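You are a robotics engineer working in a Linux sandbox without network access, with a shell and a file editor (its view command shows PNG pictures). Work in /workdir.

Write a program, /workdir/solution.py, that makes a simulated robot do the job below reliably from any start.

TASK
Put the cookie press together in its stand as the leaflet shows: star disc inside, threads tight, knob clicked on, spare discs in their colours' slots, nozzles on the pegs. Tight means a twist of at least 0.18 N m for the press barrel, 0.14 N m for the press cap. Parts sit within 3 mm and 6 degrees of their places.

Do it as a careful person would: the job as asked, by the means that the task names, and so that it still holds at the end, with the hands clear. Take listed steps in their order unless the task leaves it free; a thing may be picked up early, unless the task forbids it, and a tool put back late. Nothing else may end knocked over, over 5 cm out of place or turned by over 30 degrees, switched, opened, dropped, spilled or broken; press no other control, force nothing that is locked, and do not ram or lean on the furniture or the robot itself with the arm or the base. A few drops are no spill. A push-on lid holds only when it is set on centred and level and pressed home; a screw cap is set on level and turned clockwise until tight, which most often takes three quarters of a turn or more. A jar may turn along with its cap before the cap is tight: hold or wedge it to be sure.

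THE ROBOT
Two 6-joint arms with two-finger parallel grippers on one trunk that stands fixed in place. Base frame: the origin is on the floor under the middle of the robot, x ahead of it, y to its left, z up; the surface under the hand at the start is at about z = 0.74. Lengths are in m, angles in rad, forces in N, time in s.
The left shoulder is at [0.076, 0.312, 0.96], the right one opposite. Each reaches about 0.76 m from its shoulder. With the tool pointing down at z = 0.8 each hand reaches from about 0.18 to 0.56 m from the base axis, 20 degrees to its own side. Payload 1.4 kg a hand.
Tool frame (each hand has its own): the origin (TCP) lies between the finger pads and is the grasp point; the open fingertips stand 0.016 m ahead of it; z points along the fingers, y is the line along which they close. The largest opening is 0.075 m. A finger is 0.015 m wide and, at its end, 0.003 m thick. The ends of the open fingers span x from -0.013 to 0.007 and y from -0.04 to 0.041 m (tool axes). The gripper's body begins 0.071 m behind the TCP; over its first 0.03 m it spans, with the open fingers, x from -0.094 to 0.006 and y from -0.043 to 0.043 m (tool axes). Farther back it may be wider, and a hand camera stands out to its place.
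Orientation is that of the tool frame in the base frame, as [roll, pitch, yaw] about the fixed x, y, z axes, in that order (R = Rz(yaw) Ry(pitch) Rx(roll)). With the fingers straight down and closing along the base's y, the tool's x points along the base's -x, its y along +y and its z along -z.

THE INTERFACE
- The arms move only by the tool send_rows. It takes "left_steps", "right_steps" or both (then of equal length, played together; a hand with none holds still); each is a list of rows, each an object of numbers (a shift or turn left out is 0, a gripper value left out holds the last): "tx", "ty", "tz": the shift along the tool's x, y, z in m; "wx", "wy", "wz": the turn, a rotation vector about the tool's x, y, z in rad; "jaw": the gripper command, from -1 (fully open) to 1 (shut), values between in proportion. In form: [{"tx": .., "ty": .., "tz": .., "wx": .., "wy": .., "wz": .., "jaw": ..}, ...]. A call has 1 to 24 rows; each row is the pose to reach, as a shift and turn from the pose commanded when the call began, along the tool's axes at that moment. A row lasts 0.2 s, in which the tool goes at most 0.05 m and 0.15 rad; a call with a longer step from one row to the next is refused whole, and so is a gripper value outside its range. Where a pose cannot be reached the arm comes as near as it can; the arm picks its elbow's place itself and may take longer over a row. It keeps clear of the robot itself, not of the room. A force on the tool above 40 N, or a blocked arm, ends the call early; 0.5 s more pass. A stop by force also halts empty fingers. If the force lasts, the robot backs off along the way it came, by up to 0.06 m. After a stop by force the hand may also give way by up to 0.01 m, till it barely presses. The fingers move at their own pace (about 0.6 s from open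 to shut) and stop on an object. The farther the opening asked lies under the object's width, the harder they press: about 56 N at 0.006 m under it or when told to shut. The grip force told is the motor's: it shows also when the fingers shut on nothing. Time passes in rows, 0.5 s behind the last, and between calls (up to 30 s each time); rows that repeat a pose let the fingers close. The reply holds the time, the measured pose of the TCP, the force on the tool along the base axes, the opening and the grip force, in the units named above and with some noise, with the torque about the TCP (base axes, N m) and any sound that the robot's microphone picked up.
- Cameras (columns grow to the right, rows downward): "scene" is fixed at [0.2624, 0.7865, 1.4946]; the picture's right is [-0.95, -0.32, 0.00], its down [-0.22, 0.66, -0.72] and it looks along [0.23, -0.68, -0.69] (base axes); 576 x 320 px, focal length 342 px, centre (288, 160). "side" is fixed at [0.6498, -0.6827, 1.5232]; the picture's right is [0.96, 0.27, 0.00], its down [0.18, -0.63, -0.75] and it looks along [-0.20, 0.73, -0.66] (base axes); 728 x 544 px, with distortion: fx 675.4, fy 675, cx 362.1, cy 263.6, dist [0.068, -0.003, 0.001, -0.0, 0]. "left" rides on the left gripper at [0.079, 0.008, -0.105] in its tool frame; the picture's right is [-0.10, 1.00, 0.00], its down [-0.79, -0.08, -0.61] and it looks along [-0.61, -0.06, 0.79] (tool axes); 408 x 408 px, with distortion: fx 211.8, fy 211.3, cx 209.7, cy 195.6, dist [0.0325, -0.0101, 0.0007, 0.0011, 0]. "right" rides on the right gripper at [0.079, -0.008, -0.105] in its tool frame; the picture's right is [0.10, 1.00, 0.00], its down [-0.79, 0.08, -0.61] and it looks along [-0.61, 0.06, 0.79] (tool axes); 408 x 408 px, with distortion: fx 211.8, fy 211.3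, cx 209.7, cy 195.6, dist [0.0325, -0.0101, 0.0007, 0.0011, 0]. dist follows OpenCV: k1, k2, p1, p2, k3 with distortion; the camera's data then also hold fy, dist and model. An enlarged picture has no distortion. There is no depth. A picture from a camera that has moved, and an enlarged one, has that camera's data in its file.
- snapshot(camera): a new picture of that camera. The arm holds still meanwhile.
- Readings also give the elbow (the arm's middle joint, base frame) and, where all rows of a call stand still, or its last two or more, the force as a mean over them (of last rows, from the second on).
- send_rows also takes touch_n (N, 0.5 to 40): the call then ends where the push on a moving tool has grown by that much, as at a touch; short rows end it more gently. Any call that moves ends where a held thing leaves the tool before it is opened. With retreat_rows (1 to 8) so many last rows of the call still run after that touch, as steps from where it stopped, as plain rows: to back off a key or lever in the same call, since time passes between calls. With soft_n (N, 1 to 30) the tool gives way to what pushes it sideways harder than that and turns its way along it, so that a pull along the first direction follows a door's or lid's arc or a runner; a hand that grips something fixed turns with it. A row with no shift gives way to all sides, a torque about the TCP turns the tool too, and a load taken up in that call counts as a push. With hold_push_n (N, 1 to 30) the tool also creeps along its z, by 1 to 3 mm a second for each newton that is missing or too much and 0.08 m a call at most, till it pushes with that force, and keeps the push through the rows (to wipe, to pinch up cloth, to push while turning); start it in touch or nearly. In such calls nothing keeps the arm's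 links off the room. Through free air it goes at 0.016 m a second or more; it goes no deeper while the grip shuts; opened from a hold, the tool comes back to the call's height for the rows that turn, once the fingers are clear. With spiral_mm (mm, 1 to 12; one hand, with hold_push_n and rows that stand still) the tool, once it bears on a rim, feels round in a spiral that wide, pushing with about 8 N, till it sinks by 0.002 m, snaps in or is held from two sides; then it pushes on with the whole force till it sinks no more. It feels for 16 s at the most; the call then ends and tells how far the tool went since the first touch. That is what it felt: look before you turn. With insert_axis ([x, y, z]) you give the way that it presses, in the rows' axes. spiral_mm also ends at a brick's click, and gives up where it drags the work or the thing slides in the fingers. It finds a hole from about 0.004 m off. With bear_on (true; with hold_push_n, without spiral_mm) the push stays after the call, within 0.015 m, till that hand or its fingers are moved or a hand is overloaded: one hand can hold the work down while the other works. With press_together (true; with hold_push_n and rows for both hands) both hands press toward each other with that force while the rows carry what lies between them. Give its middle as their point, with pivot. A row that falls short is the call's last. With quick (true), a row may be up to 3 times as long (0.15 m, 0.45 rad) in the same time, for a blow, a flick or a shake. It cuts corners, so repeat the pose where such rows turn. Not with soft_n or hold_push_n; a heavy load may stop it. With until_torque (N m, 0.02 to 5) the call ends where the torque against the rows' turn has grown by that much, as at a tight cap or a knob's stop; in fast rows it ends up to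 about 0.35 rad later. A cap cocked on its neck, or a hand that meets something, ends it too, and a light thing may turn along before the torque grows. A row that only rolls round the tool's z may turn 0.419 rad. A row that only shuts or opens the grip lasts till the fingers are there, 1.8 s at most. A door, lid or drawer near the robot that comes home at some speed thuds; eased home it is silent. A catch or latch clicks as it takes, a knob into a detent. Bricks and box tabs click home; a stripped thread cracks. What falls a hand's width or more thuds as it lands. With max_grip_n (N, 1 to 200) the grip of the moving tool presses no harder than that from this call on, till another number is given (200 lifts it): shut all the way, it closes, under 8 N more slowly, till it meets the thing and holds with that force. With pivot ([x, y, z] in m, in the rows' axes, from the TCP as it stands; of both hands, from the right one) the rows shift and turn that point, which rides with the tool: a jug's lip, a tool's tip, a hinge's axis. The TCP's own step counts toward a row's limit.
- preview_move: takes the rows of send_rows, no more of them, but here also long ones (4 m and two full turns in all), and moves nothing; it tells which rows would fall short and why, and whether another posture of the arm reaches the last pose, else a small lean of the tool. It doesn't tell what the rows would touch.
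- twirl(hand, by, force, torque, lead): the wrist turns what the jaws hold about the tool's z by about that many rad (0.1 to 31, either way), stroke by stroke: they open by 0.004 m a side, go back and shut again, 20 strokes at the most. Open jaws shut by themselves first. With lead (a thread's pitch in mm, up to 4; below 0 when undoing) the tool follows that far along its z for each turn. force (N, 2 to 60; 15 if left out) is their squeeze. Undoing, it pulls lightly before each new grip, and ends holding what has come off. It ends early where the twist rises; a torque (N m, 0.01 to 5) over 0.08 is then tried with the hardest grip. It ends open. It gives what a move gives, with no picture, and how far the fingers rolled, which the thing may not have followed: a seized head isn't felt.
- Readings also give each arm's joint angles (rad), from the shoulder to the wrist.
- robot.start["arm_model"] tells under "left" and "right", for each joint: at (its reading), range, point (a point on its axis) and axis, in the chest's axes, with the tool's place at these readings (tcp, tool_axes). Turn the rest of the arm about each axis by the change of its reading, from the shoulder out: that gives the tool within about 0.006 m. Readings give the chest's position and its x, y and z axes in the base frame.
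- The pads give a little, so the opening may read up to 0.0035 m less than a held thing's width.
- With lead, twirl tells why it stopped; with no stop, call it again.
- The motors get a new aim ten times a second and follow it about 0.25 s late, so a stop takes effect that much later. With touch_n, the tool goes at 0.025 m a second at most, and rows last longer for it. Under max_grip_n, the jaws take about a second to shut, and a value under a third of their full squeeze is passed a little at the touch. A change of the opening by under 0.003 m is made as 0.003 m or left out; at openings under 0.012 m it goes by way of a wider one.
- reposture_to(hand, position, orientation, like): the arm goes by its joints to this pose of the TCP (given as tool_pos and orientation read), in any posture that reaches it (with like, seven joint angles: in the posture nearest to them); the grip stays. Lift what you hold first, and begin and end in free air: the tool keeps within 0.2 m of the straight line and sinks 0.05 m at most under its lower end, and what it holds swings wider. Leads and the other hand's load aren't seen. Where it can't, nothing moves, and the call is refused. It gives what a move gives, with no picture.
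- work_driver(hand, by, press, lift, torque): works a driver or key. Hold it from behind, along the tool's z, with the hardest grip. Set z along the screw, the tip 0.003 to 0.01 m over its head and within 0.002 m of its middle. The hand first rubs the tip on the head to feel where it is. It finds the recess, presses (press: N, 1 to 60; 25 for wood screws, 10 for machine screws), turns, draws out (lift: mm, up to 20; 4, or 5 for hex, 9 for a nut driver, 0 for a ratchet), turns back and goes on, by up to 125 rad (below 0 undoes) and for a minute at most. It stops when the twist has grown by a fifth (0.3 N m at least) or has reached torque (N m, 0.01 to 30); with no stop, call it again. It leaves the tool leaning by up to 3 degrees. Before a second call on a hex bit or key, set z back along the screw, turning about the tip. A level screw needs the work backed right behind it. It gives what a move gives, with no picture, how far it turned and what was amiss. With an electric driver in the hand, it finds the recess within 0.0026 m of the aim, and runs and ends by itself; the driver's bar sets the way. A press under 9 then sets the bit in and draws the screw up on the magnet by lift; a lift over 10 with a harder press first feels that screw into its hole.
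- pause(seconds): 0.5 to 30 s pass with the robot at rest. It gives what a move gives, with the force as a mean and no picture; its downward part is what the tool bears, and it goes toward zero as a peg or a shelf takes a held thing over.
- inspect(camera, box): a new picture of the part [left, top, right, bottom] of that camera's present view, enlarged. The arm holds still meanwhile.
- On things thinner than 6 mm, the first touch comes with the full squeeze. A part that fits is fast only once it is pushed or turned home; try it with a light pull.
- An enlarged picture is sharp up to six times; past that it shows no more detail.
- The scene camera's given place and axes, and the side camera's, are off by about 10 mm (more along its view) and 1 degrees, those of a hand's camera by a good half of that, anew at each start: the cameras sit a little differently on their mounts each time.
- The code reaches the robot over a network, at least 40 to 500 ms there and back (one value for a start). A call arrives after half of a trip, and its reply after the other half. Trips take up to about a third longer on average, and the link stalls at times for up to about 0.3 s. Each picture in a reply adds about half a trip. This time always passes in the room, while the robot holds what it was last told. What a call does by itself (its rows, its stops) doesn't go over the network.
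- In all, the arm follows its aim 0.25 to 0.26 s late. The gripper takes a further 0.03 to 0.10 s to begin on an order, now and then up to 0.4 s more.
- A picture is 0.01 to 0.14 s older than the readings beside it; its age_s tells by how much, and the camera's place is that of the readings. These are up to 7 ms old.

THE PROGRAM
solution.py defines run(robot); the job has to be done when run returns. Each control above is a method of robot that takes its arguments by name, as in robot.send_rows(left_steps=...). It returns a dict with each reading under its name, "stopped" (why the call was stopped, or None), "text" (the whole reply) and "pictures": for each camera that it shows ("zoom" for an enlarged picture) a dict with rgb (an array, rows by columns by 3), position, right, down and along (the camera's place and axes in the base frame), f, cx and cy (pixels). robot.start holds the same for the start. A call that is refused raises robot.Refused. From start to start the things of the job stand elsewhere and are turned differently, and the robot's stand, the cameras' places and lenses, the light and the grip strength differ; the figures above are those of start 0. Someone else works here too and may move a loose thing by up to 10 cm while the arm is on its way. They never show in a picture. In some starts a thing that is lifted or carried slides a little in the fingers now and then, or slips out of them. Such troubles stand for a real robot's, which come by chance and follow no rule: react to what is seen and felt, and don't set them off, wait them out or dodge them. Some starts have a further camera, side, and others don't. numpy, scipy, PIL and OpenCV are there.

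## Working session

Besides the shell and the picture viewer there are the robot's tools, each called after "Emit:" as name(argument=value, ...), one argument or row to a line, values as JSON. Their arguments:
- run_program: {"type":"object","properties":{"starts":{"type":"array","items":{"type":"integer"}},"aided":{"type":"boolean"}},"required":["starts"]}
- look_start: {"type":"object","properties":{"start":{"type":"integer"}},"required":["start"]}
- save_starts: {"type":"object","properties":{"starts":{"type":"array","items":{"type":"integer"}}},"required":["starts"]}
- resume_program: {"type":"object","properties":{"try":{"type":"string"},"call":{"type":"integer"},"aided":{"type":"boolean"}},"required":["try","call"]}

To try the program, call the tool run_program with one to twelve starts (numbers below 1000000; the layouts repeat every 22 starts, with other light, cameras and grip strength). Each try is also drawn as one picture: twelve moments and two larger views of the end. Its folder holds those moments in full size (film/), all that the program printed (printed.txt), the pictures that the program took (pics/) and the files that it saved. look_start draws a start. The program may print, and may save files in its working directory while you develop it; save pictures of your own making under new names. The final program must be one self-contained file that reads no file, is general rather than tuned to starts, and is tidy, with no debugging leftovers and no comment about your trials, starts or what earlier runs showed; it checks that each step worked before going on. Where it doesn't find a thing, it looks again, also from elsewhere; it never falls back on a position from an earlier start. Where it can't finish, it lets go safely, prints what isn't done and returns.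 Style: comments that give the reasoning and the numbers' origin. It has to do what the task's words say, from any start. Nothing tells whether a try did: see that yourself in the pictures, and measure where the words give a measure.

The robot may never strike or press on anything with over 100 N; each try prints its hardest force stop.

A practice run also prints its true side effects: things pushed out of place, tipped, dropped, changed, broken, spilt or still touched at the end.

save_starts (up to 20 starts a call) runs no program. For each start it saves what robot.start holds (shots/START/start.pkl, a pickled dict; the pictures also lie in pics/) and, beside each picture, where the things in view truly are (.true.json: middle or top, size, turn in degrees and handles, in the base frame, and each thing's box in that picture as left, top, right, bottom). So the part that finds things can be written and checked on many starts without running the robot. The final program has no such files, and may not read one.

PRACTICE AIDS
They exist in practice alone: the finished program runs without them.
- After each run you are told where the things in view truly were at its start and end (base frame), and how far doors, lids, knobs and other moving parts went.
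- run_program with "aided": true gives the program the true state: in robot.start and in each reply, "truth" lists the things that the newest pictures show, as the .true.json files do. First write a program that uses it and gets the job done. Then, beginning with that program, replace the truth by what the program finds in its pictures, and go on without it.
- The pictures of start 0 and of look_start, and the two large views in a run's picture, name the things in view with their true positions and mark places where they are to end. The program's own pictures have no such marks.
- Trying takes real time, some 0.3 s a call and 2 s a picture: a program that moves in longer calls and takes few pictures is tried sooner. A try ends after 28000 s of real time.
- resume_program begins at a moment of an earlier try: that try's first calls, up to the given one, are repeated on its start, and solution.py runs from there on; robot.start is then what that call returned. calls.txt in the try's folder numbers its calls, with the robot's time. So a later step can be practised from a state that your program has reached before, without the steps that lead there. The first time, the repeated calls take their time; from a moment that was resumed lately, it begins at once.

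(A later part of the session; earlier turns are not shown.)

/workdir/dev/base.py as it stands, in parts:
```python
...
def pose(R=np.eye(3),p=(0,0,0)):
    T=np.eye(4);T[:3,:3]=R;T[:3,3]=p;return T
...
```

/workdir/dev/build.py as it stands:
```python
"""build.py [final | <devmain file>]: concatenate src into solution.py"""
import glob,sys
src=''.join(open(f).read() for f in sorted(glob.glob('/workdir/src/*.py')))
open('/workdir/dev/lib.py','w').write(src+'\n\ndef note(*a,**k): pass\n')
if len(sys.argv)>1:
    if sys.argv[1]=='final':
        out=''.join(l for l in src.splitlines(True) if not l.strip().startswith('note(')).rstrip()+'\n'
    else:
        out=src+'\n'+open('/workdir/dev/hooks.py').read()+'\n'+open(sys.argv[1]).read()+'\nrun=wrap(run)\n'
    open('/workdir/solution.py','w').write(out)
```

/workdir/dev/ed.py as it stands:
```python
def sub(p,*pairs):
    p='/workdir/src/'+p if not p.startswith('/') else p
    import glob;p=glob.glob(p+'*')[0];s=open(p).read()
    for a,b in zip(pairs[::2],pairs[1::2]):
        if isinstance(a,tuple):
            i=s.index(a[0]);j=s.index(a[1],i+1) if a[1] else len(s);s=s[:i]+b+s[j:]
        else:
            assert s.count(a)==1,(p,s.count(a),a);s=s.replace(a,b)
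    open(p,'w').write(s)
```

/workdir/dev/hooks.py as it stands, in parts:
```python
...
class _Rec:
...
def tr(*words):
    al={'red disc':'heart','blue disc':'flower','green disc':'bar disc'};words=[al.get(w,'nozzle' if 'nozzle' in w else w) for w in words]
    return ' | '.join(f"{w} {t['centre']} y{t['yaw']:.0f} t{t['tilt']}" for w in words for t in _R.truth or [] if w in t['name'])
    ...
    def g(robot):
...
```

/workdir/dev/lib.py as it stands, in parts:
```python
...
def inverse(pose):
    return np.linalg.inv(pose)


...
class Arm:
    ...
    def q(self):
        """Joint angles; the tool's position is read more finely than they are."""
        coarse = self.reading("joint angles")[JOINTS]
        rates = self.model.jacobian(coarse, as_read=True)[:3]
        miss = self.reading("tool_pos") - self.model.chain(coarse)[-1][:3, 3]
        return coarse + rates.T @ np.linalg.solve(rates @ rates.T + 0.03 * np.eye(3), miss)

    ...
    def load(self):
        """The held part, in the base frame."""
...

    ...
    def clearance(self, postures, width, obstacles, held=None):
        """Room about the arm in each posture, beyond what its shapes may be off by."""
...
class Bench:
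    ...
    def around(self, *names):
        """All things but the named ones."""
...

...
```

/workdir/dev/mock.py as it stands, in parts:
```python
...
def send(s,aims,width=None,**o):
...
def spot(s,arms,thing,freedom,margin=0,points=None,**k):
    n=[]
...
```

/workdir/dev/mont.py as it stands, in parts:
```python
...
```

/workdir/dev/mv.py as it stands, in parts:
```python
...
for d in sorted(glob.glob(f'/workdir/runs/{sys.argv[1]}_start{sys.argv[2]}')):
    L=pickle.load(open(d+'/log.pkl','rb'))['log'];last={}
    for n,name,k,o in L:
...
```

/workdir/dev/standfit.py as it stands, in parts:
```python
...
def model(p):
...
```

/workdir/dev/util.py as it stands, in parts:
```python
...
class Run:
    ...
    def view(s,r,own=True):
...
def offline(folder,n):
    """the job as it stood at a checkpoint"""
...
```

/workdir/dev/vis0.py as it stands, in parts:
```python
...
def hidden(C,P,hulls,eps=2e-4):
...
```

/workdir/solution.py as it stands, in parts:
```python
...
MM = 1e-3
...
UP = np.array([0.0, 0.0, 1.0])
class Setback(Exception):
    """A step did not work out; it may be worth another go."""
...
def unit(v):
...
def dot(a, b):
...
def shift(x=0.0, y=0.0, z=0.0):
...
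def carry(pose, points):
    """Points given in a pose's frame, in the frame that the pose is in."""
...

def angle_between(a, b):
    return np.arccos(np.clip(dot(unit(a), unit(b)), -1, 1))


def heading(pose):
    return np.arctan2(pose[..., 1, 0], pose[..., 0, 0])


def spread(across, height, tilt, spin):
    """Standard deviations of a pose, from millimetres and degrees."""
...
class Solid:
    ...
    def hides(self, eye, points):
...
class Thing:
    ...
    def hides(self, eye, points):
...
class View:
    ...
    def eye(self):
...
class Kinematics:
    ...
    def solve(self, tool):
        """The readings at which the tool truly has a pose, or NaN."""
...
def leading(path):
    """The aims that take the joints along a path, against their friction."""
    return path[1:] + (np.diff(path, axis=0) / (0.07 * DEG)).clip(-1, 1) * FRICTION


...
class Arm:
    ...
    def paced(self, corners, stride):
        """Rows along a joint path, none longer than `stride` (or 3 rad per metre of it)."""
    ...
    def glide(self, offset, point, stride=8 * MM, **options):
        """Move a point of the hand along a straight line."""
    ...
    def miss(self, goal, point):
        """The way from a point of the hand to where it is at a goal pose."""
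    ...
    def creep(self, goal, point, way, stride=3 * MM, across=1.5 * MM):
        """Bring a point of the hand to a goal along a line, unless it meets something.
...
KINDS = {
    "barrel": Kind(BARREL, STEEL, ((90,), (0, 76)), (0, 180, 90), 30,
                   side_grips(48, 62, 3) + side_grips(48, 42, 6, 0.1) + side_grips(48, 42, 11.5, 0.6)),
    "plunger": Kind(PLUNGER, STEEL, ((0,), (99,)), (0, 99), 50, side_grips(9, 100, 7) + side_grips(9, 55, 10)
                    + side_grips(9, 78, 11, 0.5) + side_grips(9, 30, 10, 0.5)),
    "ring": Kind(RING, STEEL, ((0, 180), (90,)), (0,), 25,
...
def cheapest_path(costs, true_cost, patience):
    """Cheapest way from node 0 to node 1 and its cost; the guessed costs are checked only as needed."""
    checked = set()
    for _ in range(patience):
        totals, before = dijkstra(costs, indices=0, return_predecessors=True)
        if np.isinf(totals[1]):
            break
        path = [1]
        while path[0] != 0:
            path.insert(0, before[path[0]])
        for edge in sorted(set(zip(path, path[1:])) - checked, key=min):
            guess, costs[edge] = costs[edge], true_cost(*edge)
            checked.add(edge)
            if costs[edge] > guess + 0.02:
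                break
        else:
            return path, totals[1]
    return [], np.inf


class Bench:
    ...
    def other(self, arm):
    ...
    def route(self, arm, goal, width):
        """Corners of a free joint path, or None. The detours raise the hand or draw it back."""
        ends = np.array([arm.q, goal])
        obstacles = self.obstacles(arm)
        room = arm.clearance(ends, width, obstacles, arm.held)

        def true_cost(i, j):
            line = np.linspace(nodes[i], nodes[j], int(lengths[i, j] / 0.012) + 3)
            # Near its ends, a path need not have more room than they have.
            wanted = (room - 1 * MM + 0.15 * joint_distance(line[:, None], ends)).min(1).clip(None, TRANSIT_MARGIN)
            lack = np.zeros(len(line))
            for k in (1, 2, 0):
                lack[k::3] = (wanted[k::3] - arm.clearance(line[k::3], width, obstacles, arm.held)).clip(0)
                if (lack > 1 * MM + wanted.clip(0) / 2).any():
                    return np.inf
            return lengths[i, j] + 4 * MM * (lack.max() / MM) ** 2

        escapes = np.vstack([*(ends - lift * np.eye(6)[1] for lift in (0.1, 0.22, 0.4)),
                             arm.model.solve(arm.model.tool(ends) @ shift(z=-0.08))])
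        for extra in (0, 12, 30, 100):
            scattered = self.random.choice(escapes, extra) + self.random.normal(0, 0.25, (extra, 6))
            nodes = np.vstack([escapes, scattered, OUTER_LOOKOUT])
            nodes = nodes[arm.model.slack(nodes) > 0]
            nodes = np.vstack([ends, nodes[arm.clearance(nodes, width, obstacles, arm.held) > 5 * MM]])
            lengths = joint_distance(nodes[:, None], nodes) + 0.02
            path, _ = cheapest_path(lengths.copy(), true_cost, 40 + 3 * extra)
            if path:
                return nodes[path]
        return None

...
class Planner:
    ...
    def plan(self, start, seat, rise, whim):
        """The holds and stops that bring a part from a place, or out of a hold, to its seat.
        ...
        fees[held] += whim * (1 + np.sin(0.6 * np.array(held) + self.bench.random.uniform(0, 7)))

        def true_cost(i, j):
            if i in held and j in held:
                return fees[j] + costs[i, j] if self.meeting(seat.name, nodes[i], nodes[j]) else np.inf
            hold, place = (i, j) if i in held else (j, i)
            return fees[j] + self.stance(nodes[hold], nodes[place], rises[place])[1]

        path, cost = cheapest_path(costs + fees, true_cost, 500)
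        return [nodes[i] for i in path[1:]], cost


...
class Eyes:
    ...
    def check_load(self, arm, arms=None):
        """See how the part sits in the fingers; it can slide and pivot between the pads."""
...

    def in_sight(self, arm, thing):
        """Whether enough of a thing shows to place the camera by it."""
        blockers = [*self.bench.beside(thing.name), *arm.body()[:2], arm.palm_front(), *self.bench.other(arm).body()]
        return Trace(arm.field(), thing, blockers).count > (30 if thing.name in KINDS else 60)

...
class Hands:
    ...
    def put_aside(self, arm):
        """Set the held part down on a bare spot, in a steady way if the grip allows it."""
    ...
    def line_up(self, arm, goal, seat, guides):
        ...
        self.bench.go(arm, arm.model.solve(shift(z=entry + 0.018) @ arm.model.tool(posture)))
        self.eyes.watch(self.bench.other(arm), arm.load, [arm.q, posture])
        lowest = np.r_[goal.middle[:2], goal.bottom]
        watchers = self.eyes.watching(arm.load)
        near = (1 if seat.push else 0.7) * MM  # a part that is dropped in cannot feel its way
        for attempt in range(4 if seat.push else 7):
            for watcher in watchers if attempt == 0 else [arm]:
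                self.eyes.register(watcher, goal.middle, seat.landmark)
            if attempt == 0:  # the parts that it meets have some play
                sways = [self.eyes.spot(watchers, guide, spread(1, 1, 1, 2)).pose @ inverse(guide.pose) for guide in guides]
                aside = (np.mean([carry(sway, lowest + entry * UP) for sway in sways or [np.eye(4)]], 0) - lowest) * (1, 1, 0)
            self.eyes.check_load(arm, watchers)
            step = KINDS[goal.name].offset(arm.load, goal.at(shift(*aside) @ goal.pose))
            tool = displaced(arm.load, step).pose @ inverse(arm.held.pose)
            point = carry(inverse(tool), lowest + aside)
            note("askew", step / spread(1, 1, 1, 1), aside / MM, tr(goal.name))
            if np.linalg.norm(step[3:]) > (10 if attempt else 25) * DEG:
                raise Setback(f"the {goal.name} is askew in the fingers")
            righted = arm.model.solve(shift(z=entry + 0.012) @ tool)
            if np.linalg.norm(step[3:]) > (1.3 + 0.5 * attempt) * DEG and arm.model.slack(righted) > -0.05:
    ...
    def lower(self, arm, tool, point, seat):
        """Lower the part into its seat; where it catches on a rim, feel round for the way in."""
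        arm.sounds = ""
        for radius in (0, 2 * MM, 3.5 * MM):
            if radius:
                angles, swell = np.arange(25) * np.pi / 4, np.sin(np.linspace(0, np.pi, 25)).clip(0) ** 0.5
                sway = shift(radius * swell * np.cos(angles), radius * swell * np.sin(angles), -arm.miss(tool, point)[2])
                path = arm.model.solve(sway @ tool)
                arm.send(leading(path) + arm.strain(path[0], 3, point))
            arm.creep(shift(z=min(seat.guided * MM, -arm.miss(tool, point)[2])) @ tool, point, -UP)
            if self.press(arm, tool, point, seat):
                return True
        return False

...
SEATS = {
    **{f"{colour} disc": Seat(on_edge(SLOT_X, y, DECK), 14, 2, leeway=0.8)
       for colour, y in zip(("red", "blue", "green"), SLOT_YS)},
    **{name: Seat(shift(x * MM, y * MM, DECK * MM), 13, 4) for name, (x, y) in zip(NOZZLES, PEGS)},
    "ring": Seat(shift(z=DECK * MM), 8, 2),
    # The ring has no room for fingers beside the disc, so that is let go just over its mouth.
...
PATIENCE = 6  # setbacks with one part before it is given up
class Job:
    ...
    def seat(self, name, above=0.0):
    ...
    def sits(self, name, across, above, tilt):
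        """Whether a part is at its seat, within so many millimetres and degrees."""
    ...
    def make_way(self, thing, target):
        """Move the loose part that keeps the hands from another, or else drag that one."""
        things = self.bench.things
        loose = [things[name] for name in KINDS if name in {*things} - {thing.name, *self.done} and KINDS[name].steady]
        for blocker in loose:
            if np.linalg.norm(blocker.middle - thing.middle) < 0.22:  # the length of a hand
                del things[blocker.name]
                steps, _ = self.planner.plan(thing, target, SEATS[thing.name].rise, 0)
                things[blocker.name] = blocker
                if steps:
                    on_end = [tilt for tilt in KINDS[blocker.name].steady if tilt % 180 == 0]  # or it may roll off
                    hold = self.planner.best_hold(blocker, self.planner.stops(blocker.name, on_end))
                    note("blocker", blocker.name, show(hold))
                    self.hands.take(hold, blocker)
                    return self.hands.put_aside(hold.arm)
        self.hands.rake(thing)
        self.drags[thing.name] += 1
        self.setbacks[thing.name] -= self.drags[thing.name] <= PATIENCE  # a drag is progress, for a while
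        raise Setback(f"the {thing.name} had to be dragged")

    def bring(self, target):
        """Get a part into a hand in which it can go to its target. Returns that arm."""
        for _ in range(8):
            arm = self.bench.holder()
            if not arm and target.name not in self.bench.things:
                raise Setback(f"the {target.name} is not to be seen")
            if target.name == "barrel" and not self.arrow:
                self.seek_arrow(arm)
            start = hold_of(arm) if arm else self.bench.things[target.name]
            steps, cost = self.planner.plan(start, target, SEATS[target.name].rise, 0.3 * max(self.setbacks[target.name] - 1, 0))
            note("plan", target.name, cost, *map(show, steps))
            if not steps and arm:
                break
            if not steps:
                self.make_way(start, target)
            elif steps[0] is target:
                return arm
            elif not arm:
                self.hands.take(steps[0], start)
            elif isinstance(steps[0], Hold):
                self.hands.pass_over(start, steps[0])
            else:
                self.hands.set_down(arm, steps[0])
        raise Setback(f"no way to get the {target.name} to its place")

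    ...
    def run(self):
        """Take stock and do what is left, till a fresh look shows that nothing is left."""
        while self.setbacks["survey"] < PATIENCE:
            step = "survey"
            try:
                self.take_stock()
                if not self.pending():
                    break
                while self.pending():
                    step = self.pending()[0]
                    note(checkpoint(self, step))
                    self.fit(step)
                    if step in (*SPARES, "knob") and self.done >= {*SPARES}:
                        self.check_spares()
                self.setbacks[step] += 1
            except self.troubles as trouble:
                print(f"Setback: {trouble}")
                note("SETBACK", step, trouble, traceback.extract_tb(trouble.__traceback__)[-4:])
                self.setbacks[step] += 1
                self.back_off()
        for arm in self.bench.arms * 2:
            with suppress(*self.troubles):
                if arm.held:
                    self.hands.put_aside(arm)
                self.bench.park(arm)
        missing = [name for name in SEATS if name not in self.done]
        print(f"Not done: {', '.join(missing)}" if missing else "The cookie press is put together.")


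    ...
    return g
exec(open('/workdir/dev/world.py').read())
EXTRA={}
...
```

View /workdir/dev/m.png

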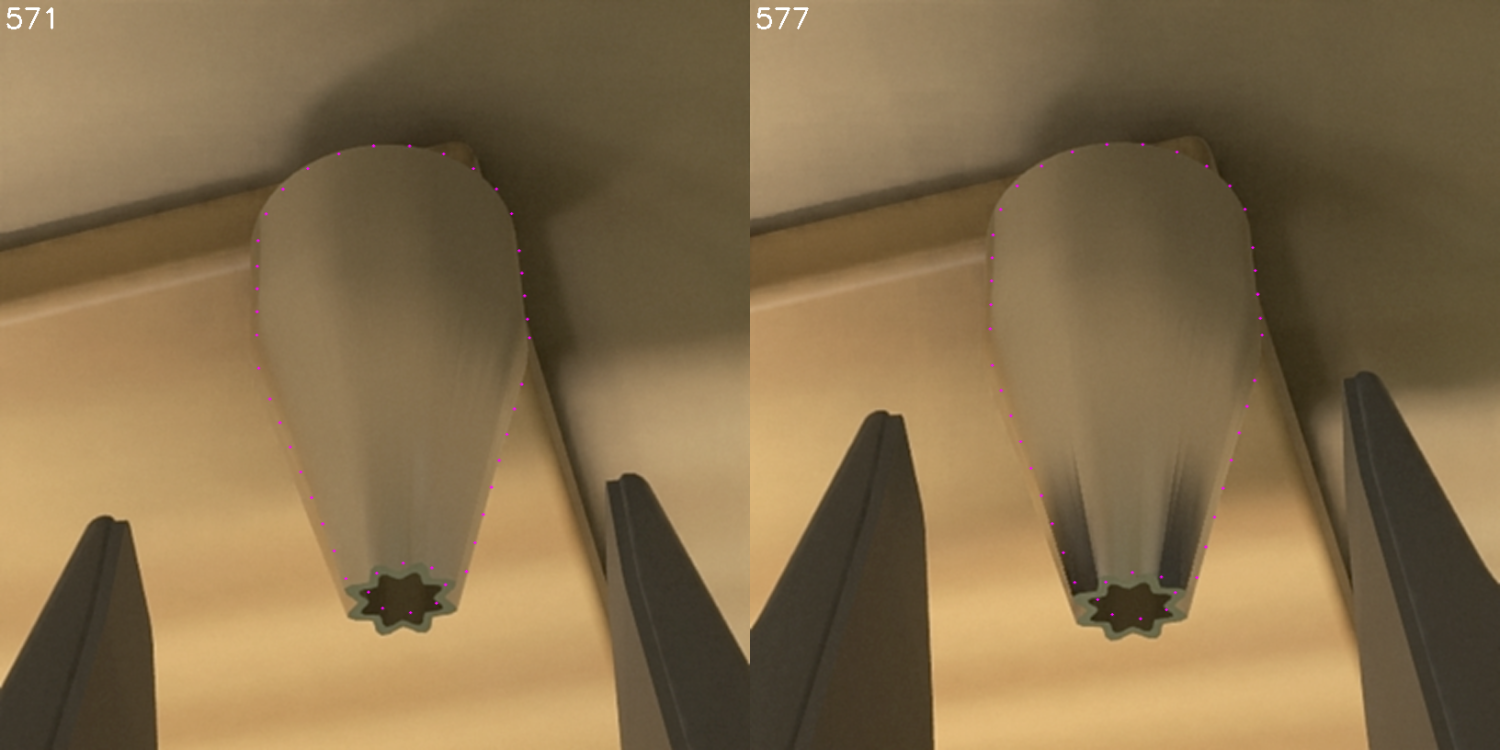

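```bash
cd /workdir/dev; cat > t73.py <<'E'
from util import *
for run,s in [(45,s) for s in (123,125,126,127,128,129,130,131)]:
    r=Run((run,s));cp=[n for n,c in r.extra['cp'].items() if c['label']=='star disc']
    job=offline(os.path.basename(r.dir),cp[0]);b=job.bench;out=[]
    for rec in r.views:
        if rec['held'] and rec['held'][0]=='star disc' and any(a=='star disc' for a,p in rec.get('things',[])):
            v=r.view(rec);a=v.arm;P=[p for n,p in rec['things'] if n=='star disc'][-1]
            if np.linalg.norm(P[:2,3]-b.things['ring'].pose[:2,3])<.01 and P[2,3]<.795:
                c={t.name:a.clearance(a.q[None],a.width,[t])[0]*1000 for t in b.around('star disc')};k=sorted(c,key=c.get)[:2]
                out.append(f"{rec['n']} z{P[2,3]*1000-740:.0f} held{np.round((inverse(a.tool)@P)[:3,3]*1000,0)} q2 {a.q[2]:.1f} "+' '.join(f'{n} {c[n]:.1f}' for n in k))
    print(s,len(out),out[0],'|',out[-1])
E
OPENBLAS_NUM_THREADS=1 python3 t73.py
```

```text
123 1 655 z44 held[ 2. -0. 11.] q2 0.9 ring 0.9 stand 12.9 | 655 z44 held[ 2. -0. 11.] q2 0.9 ring 0.9 stand 12.9
125 1 566 z45 held[-0. -0.  9.] q2 0.8 ring 1.3 stand 13.3 | 566 z45 held[-0. -0.  9.] q2 0.8 ring 1.3 stand 13.3
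126 9 906 z46 held[-1. -0. 11.] q2 0.8 ring 2.5 stand 14.5 | 1028 z45 held[-1.  0. 11.] q2 0.8 ring 1.9 stand 13.9
127 1 615 z45 held[ 3. -0. 11.] q2 0.9 ring 2.0 stand 14.0 | 615 z45 held[ 3. -0. 11.] q2 0.9 ring 2.0 stand 14.0
128 2 1073 z46 held[ 1.  0. 11.] q2 1.8 ring 1.8 stand 13.8 | 1077 z46 held[ 1. -0. 12.] q2 1.8 ring 2.0 stand 14.0
129 7 630 z47 held[-1. -0.  9.] q2 0.9 ring 1.4 stand 13.4 | 783 z47 held[-1. -0. 10.] q2 1.5 ring 3.2 first nozzle 12.8
130 2 690 z49 held[-1. -1. 12.] q2 1.0 ring 6.6 stand 18.6 | 700 z46 held[-0. -1. 11.] q2 1.0 ring 4.1 stand 16.1
131 4 627 z44 held[ 1.  0. 10.] q2 1.1 ring 1.2 stand 13.2 | 648 z45 held[ 1.  0. 10.] q2 1.1 ring 1.3 stand 13.3
```

```bash
cd /workdir/dev; cat > fin.py <<'E'
"""fin.py RUN: final true offsets (mm) / tilts (deg) in aided runs"""
import sys,glob,pickle,numpy as np
G={'heart':(88,33),'flower':(88,0),'bar disc':(88,-33)};P=np.array([(-60,-24),(-105,-24),(-85,26)])
for d in sorted(sum((glob.glob(f'/workdir/runs/{int(a):03d}_*') for a in sys.argv[1:]),[])):
    L=pickle.load(open(d+'/log.pkl','rb'))['log'];T={}
    for n,_,_,o in L[-45:]:
        tt=o.get('truth') or []
        for t in tt:
            if 'nozzle' not in t['name']: T[t['name']]=t
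        N=[t for t in tt if 'nozzle' in t['name']]
        if len(N)==3: T.update({f'nozzle{i}':t for i,t in enumerate(N)})
    S=T['cookie press stand'];a=np.radians(S['yaw']);R=np.array([[np.cos(a),np.sin(a)],[-np.sin(a),np.cos(a)]]);out=[]
    for k,t in sorted(T.items()):
        if any(w in k for w in('stand','board','towel')): continue
        p=R@(np.array(t['centre'][:2])-S['centre'][:2])*1000;g=[v for w,v in G.items() if w in k]
        e=np.linalg.norm(p-P,axis=1).min() if 'nozzle' in k else np.linalg.norm(p-(g[0] if g else 0))
        tl=abs(t['tilt']-90) if g else min(t['tilt'],180-t['tilt']) if 'star' in k else t['tilt']
        if g or e>1.9 or tl>2: out.append(f"{k.replace('press ','')[:6]} {e:.1f}/{tl}")
    print(d.split('/')[-1],' '.join(out))
E
python3 fin.py 43 44 45; for s in 126 128 131; do grep -h SPARE ../runs/045_start$s/log.txt | tail -3; done
```

```text
043_start110 bar di 1.0/0 cookie 331.1/0 flower 1.3/0 heart  1.8/0 nozzle 2.4/0 nozzle 2.3/0
043_start111 bar di 2.4/0 cookie 200.0/0 flower 1.2/0 heart  1.2/0 nozzle 1.9/0 barrel 387.4/0 cap 223.0/0 knob 232.0/0 plunge 390.3/12 six-si 387.4/0 star d 386.6/0
043_start112 bar di 1.0/0 cookie 341.3/0 flower 2.1/0 heart  1.4/7 nozzle 2.2/0 nozzle 2.2/0
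043_start113 bar di 1.6/0 cookie 274.9/0 flower 2.4/0 heart  1.5/0
043_start114 bar di 0.7/0 cookie 328.0/0 flower 2.6/0 heart  0.2/0 nozzle 2.2/0
043_start115 bar di 0.3/0 flower 1.4/0 heart  1.4/0
043_start116 bar di 1.8/0 cookie 224.1/0 flower 0.8/0 heart  1.6/0
043_start117 bar di 1.3/0 cookie 274.6/0 flower 0.7/0 heart  1.3/0
044_start111 bar di 0.5/0 cookie 200.0/0 flower 1.2/0 heart  0.8/0 knob 233.6/0
044_start118 bar di 0.5/0 cookie 251.3/0 flower 1.1/0 heart  1.4/0
044_start119 bar di 0.8/0 cookie 323.1/0 flower 1.2/0 heart  0.5/0
044_start120 bar di 1.5/0 cookie 311.8/0 flower 1.9/0 heart  0.6/0
044_start121 bar di 1.2/0 cookie 301.0/0 flower 0.7/0 heart  1.2/0
044_start122 bar di 1.5/0 cookie 288.7/0 flower 0.7/0 heart  1.0/0 nozzle 2.5/0
044_start123 bar di 0.8/0 cookie 245.5/0 flower 1.3/0 heart  0.6/0
044_start124 bar di 1.3/0 cookie 315.3/0 flower 0.3/0 heart  1.1/0
045_start123 bar di 1.5/0 cookie 245.5/0 flower 0.2/0 heart  1.6/0
045_start125 bar di 0.9/0 cookie 354.9/0 flower 0.7/0 heart  1.4/0
045_start126 bar di 1.3/0 cookie 260.4/0 flower 1.1/0 heart  2.4/0 nozzle 2.2/0
045_start127 bar di 1.0/0 cookie 270.8/0 flower 0.4/0 heart  1.7/0
045_start128 bar di 1.7/0 cookie 254.7/0 flower 0.9/0 heart  2.7/0
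045_start129 bar di 0.4/0 cookie 329.3/0 flower 1.5/0 heart  1.5/0
045_start130 bar di 1.3/0 cookie 315.1/0 flower 1.3/0 heart  1.6/0
045_start131 bar di 1.8/0 cookie 330.5/0 flower 1.6/0 heart  0.8/0 nozzle 2.1/0
[1776 2222s] SPARE red disc [-1.5 0.9 0.2 0.1 -0. -0.7]
[1780 2222s] SPARE blue disc [ 1.1 0.3 -0.1 -0.9 0. -0.3]
[1784 2222s] SPARE green disc [-1. -0.1 0.6 -0.4 0. 0.5]
[1763 2277s] SPARE red disc [-0.6 1.9 0.3 -0. 0.1 -0.6]
[1768 2282s] SPARE blue disc [-0.9 0.1 0. -0.1 0.4 -0.9]
[1772 2282s] SPARE green disc [-0.8 0.6 0. -0.1 0.4 -0.6]
[1310 1629s] SPARE red disc [-0.6 -0.1 0.1 0.4 0.2 -0.7]
[1314 1629s] SPARE blue disc [-0.6 -0.7 0.1 0.9 0.5 -0.9]
[1318 1629s] SPARE green disc [-1.9 -0.1 0.1 0.3 0.1 -0.5]
```

```bash
cd /workdir/dev && cat > e17.py <<'E'
from ed import sub
sub('00', '"""Put the cookie press together in its stand, in the order of the leaflet."""', '''"""Put the cookie press together in its stand, in the order of the leaflet.

The fits have about a millimetre of play, while the arms' readings are off by
degrees and their joints stick. So the work is guided by the two hand cameras:

- Calibration fits each arm's errors to sightings of the stand.
- Survey finds the things by matching their edges in panoramas.
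- Planner picks the grips that bring a part from how it lies to its seat.
- Hands and Eyes line the part up in the view of both cameras, lower, press or
  screw it home, and measure how it sits.
- Job goes through the leaflet. After a setback, and at the end, it surveys
  the table afresh and does whatever is left.
"""''')
sub('70', '''        near = (1 if seat.push else 0.7) * MM  # a part that is dropped in cannot feel its way
        for attempt in range(4 if seat.push else 7):
''', '''        # A part that is dropped in cannot feel its way, and must be seen within its 1 mm of play.
        for attempt, near in enumerate([MM] * 4 if seat.push else np.linspace(0.65 * MM, MM, 8)):
''', '''                break
            arm.creep(shift(z=entry + 3 * MM) @ tool, point, -UP, 8 * MM, 0.8 * near)
''', '''                return tool, point
            arm.creep(shift(z=entry + 3 * MM) @ tool, point, -UP, 8 * MM, 0.8 * near)
        if not seat.push:
            raise Setback(f"the {goal.name} is not over its seat")
''')
sub('80', '''        elif np.linalg.norm(arm.miss(tool, point)[:2]) > 1 * MM:  # its play in the ring
            raise Setback(f"the {name} is not over the ring")
''', '', 'push=0, sink=23', 'push=0, sink=24.5',
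"the black knob is hard to measure, but its click vouches for it.", "the knob sways with its rod, and its click vouches for it.")
E
python3 e17.py && cd .. && python3 dev/build.py final && python3 -m pyflakes solution.py 2>&1 | head; python3 - <<'E'
import ast,re,collections
s=open('/workdir/solution.py').read();t=ast.parse(s)
words=collections.Counter(n.id for n in ast.walk(t) if isinstance(n,ast.Name) and isinstance(n.ctx,ast.Load))+collections.Counter(n.attr for n in ast.walk(t) if isinstance(n,ast.Attribute) and isinstance(n.ctx,ast.Load))
for n in ast.walk(t):
    if isinstance(n,(ast.FunctionDef,ast.ClassDef)) and not words[n.name] and not n.name.startswith('__'): print('unused def',n.name)
    if isinstance(n,ast.Attribute) and isinstance(n.ctx,ast.Store) and not words[n.attr]: print('unused attr',n.attr)
    if isinstance(n,ast.FunctionDef):
        loads={m.id for m in ast.walk(n) if isinstance(m,ast.Name) and isinstance(m.ctx,ast.Load)}
        st={m.id for m in ast.walk(n) if isinstance(m,ast.Name) and isinstance(m.ctx,ast.Store)}|{a.arg for a in n.args.args}
        if st-loads-{'_','self'}: print('unused in',n.name,st-loads-{'_','self'})
for n in t.body:
    if isinstance(n,ast.Assign):
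        for m in ast.walk(n):
            if isinstance(m,ast.Name) and isinstance(m.ctx,ast.Store) and not words[m.id]: print('unused const',m.id)
import builtins
ns={};exec(s,ns)
stores={n.id for n in ast.walk(t) if isinstance(n,ast.Name) and isinstance(n.ctx,ast.Store)}|{n.arg for n in ast.walk(t) if isinstance(n,ast.arg)}|{n.name for n in ast.walk(t) if isinstance(n,(ast.FunctionDef,ast.ExceptHandler))}
print('undefined',{n.id for n in ast.walk(t) if isinstance(n,ast.Name)}-stores-set(ns)-set(dir(builtins)))
for i,l in enumerate(s.splitlines(),1):
    if len(l)>120: print(i,len(l),l.strip()[:130])
print(len(s.splitlines()),re.findall(r'.*(?:note\(|trial|debug|truth|earlier run).*',s))
E
```

```text
python3.13: No module named pyflakes
unused def angle_between
unused in bring {'cost'}
undefined set()
1007 121 self.glide((ahead + held_back @ way) * way + 0.7 * unit(aside) * max(off - across / 4, 0) - held_back, point)
1317 121 merits[i] -= 2 * np.any([other.hides(point + sights[i], thing.corners) for other in blockers], axis=0).mean()
1729 128 totals = costs[spans].max(1) + 7 / notches + 2.5 * moves[..., :3].sum(2).mean(1) + 9 * (moves.max((1, 2)) > 0.5)
2052 124 sways = [self.eyes.spot(watchers, guide, spread(1, 1, 1, 2)).pose @ inverse(guide.pose) for guide in guides]
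2053 126 aside = (np.mean([carry(sway, lowest + entry * UP) for sway in sways or [np.eye(4)]], 0) - lowest) * (1, 1, 0)
2087 126 arm.send(arm.paced(np.array([arm.aim, arm.model.solve(shift(*-aside.clip(-1.5 * MM, 1.5 * MM), left) @ tool)]), 0.01))
2096 121 sway = shift(radius * swell * np.cos(angles), radius * swell * np.sin(angles), -arm.miss(tool, point)[2])
2306 129 steps, cost = self.planner.plan(start, target, SEATS[target.name].rise, 0.3 * max(self.setbacks[target.name] - 1, 0))
2399 126 if arm.held and self.setbacks[arm.held.name] in ((2, 4) if KINDS[arm.held.name].steady else ()) + (PATIENCE,):
2437 []
```

```bash
cd /workdir/dev && cat > e18.py <<'E'
from ed import sub
sub('00', ('def angle_between', 'def heading'), '')
open('/workdir/dev/world.py','a').write('''
def angle_between(a, b):
    return np.arccos(np.clip(dot(unit(a), unit(b)), -1, 1))
''')
sub('30', '''            self.glide((ahead + held_back @ way) * way + 0.7 * unit(aside) * max(off - across / 4, 0) - held_back, point)
''', '''            sideways = 0.7 * unit(aside) * max(off - across / 4, 0)  # all of it would overshoot
            self.glide((ahead + held_back @ way) * way + sideways - held_back, point)
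''')
sub('40', '''            merits[i] -= 2 * np.any([other.hides(point + sights[i], thing.corners) for other in blockers], axis=0).mean()
''', '''            hidden = np.any([other.hides(point + sights[i], thing.corners) for other in blockers], axis=0)
            merits[i] -= 2 * hidden.mean()
''', 'to node 1 and its cost; the', 'to node 1, or none; the', 'return path, totals[1]', 'return path', 'return [], np.inf', 'return []',
'path, _ = cheapest_path', 'path = cheapest_path')
sub('60', '''                totals = costs[spans].max(1) + 7 / notches + 2.5 * moves[..., :3].sum(2).mean(1) + 9 * (moves.max((1, 2)) > 0.5)
''', '''                totals = costs[spans].max(1) + 7 / notches + 2.5 * moves[..., :3].sum(2).mean(1)
                totals += 9 * (moves.max((1, 2)) > 0.5)  # the wrist would flip over on the way
''', 'path, cost = cheapest_path', 'path = cheapest_path', 'for i in path[1:]], cost', 'for i in path[1:]]')
sub('70', ('            if attempt == 0:  # the parts', '            self.eyes.check_load(arm, watchers)'), '''            if attempt == 0:
                aside = self.eyes.sway(watchers, guides, lowest + entry * UP)
''', '''        arm.send(arm.paced(np.array([arm.aim, arm.model.solve(shift(*-aside.clip(-1.5 * MM, 1.5 * MM), left) @ tool)]), 0.01))
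''', '''        eased = arm.model.solve(shift(*-aside.clip(-1.5 * MM, 1.5 * MM), left) @ tool)
        arm.send(arm.paced(np.array([arm.aim, eased]), 0.01))
''', '''                angles, swell = np.arange(25) * np.pi / 4, np.sin(np.linspace(0, np.pi, 25)).clip(0) ** 0.5
                sway = shift(radius * swell * np.cos(angles), radius * swell * np.sin(angles), -arm.miss(tool, point)[2])
''', '''                angles, radii = np.arange(25) * np.pi / 4, radius * np.sin(np.linspace(0, np.pi, 25)).clip(0) ** 0.5
                sway = shift(radii * np.cos(angles), radii * np.sin(angles), -arm.miss(tool, point)[2])
''')
sub('65', '    def in_sight(', '''    def sway(self, arms, guides, point):
        """How far aside the parts that guide another stand at a point; they have some play."""
        moves = [self.spot(arms, guide, spread(1, 1, 1, 2)).pose @ inverse(guide.pose) for guide in guides]
        return (np.mean([carry(move, point) for move in moves or [np.eye(4)]], axis=0) - point) * (1, 1, 0)

    def in_sight(''')
sub('80', 'steps, _ = self.planner.plan', 'steps = self.planner.plan',
'''            steps, cost = self.planner.plan(start, target, SEATS[target.name].rise, 0.3 * max(self.setbacks[target.name] - 1, 0))
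''', '''            whim = 0.3 * max(self.setbacks[target.name] - 1, 0)
            steps = self.planner.plan(start, target, SEATS[target.name].rise, whim)
''', 'target.name, cost, *map', 'target.name, len(steps), *map',
'''                if arm.held and self.setbacks[arm.held.name] in ((2, 4) if KINDS[arm.held.name].steady else ()) + (PATIENCE,):
                    self.hands.put_aside(arm)
''', '''                if arm.held:
                    count = self.setbacks[arm.held.name]
                    if count == PATIENCE or count in (2, 4) and KINDS[arm.held.name].steady:
                        self.hands.put_aside(arm)
''')
E
python3 e18.py && OPENBLAS_NUM_THREADS=1 python3 mock.py 3 14 | cut -c1-200; cd .. && python3 dev/build.py final && awk 'length>120' solution.py | wc -l; grep -n "open(\|import " solution.py; cp -r src src_046; cp solution.py final_046.py
```

```text
3 29s ok | red disc 3.0 R47/-75 L2/180 | first nozzle 3.0 L25/142 R25/38 | barrel 3.0 L48/135 R48/38 | plunger 3.0 R9/112 L9/38 | POOR plunger H - L li | POOR plunger H - L li | POOR cap w S - ex
14 37s ok | third nozzle 5.0 L25/-60 (0.32,0.00,t106) R25/-128 L25/30 | third nozzle 3.0 R25/-150 L25/30 | POOR plunger H - L li | POOR plunger H - L li | POOR cap w S - ex | POOR cap w S - ex | POOR 
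0
14:import itertools
15:from collections import Counter
16:from contextlib import suppress
17:from dataclasses import dataclass
18:from functools import cached_property
20:import cv2
21:import numpy as np
22:from scipy.optimize import least_squares
23:from scipy.sparse.csgraph import dijkstra
24:from scipy.spatial import ConvexHull
25:from scipy.spatial.transform import Rotation
```

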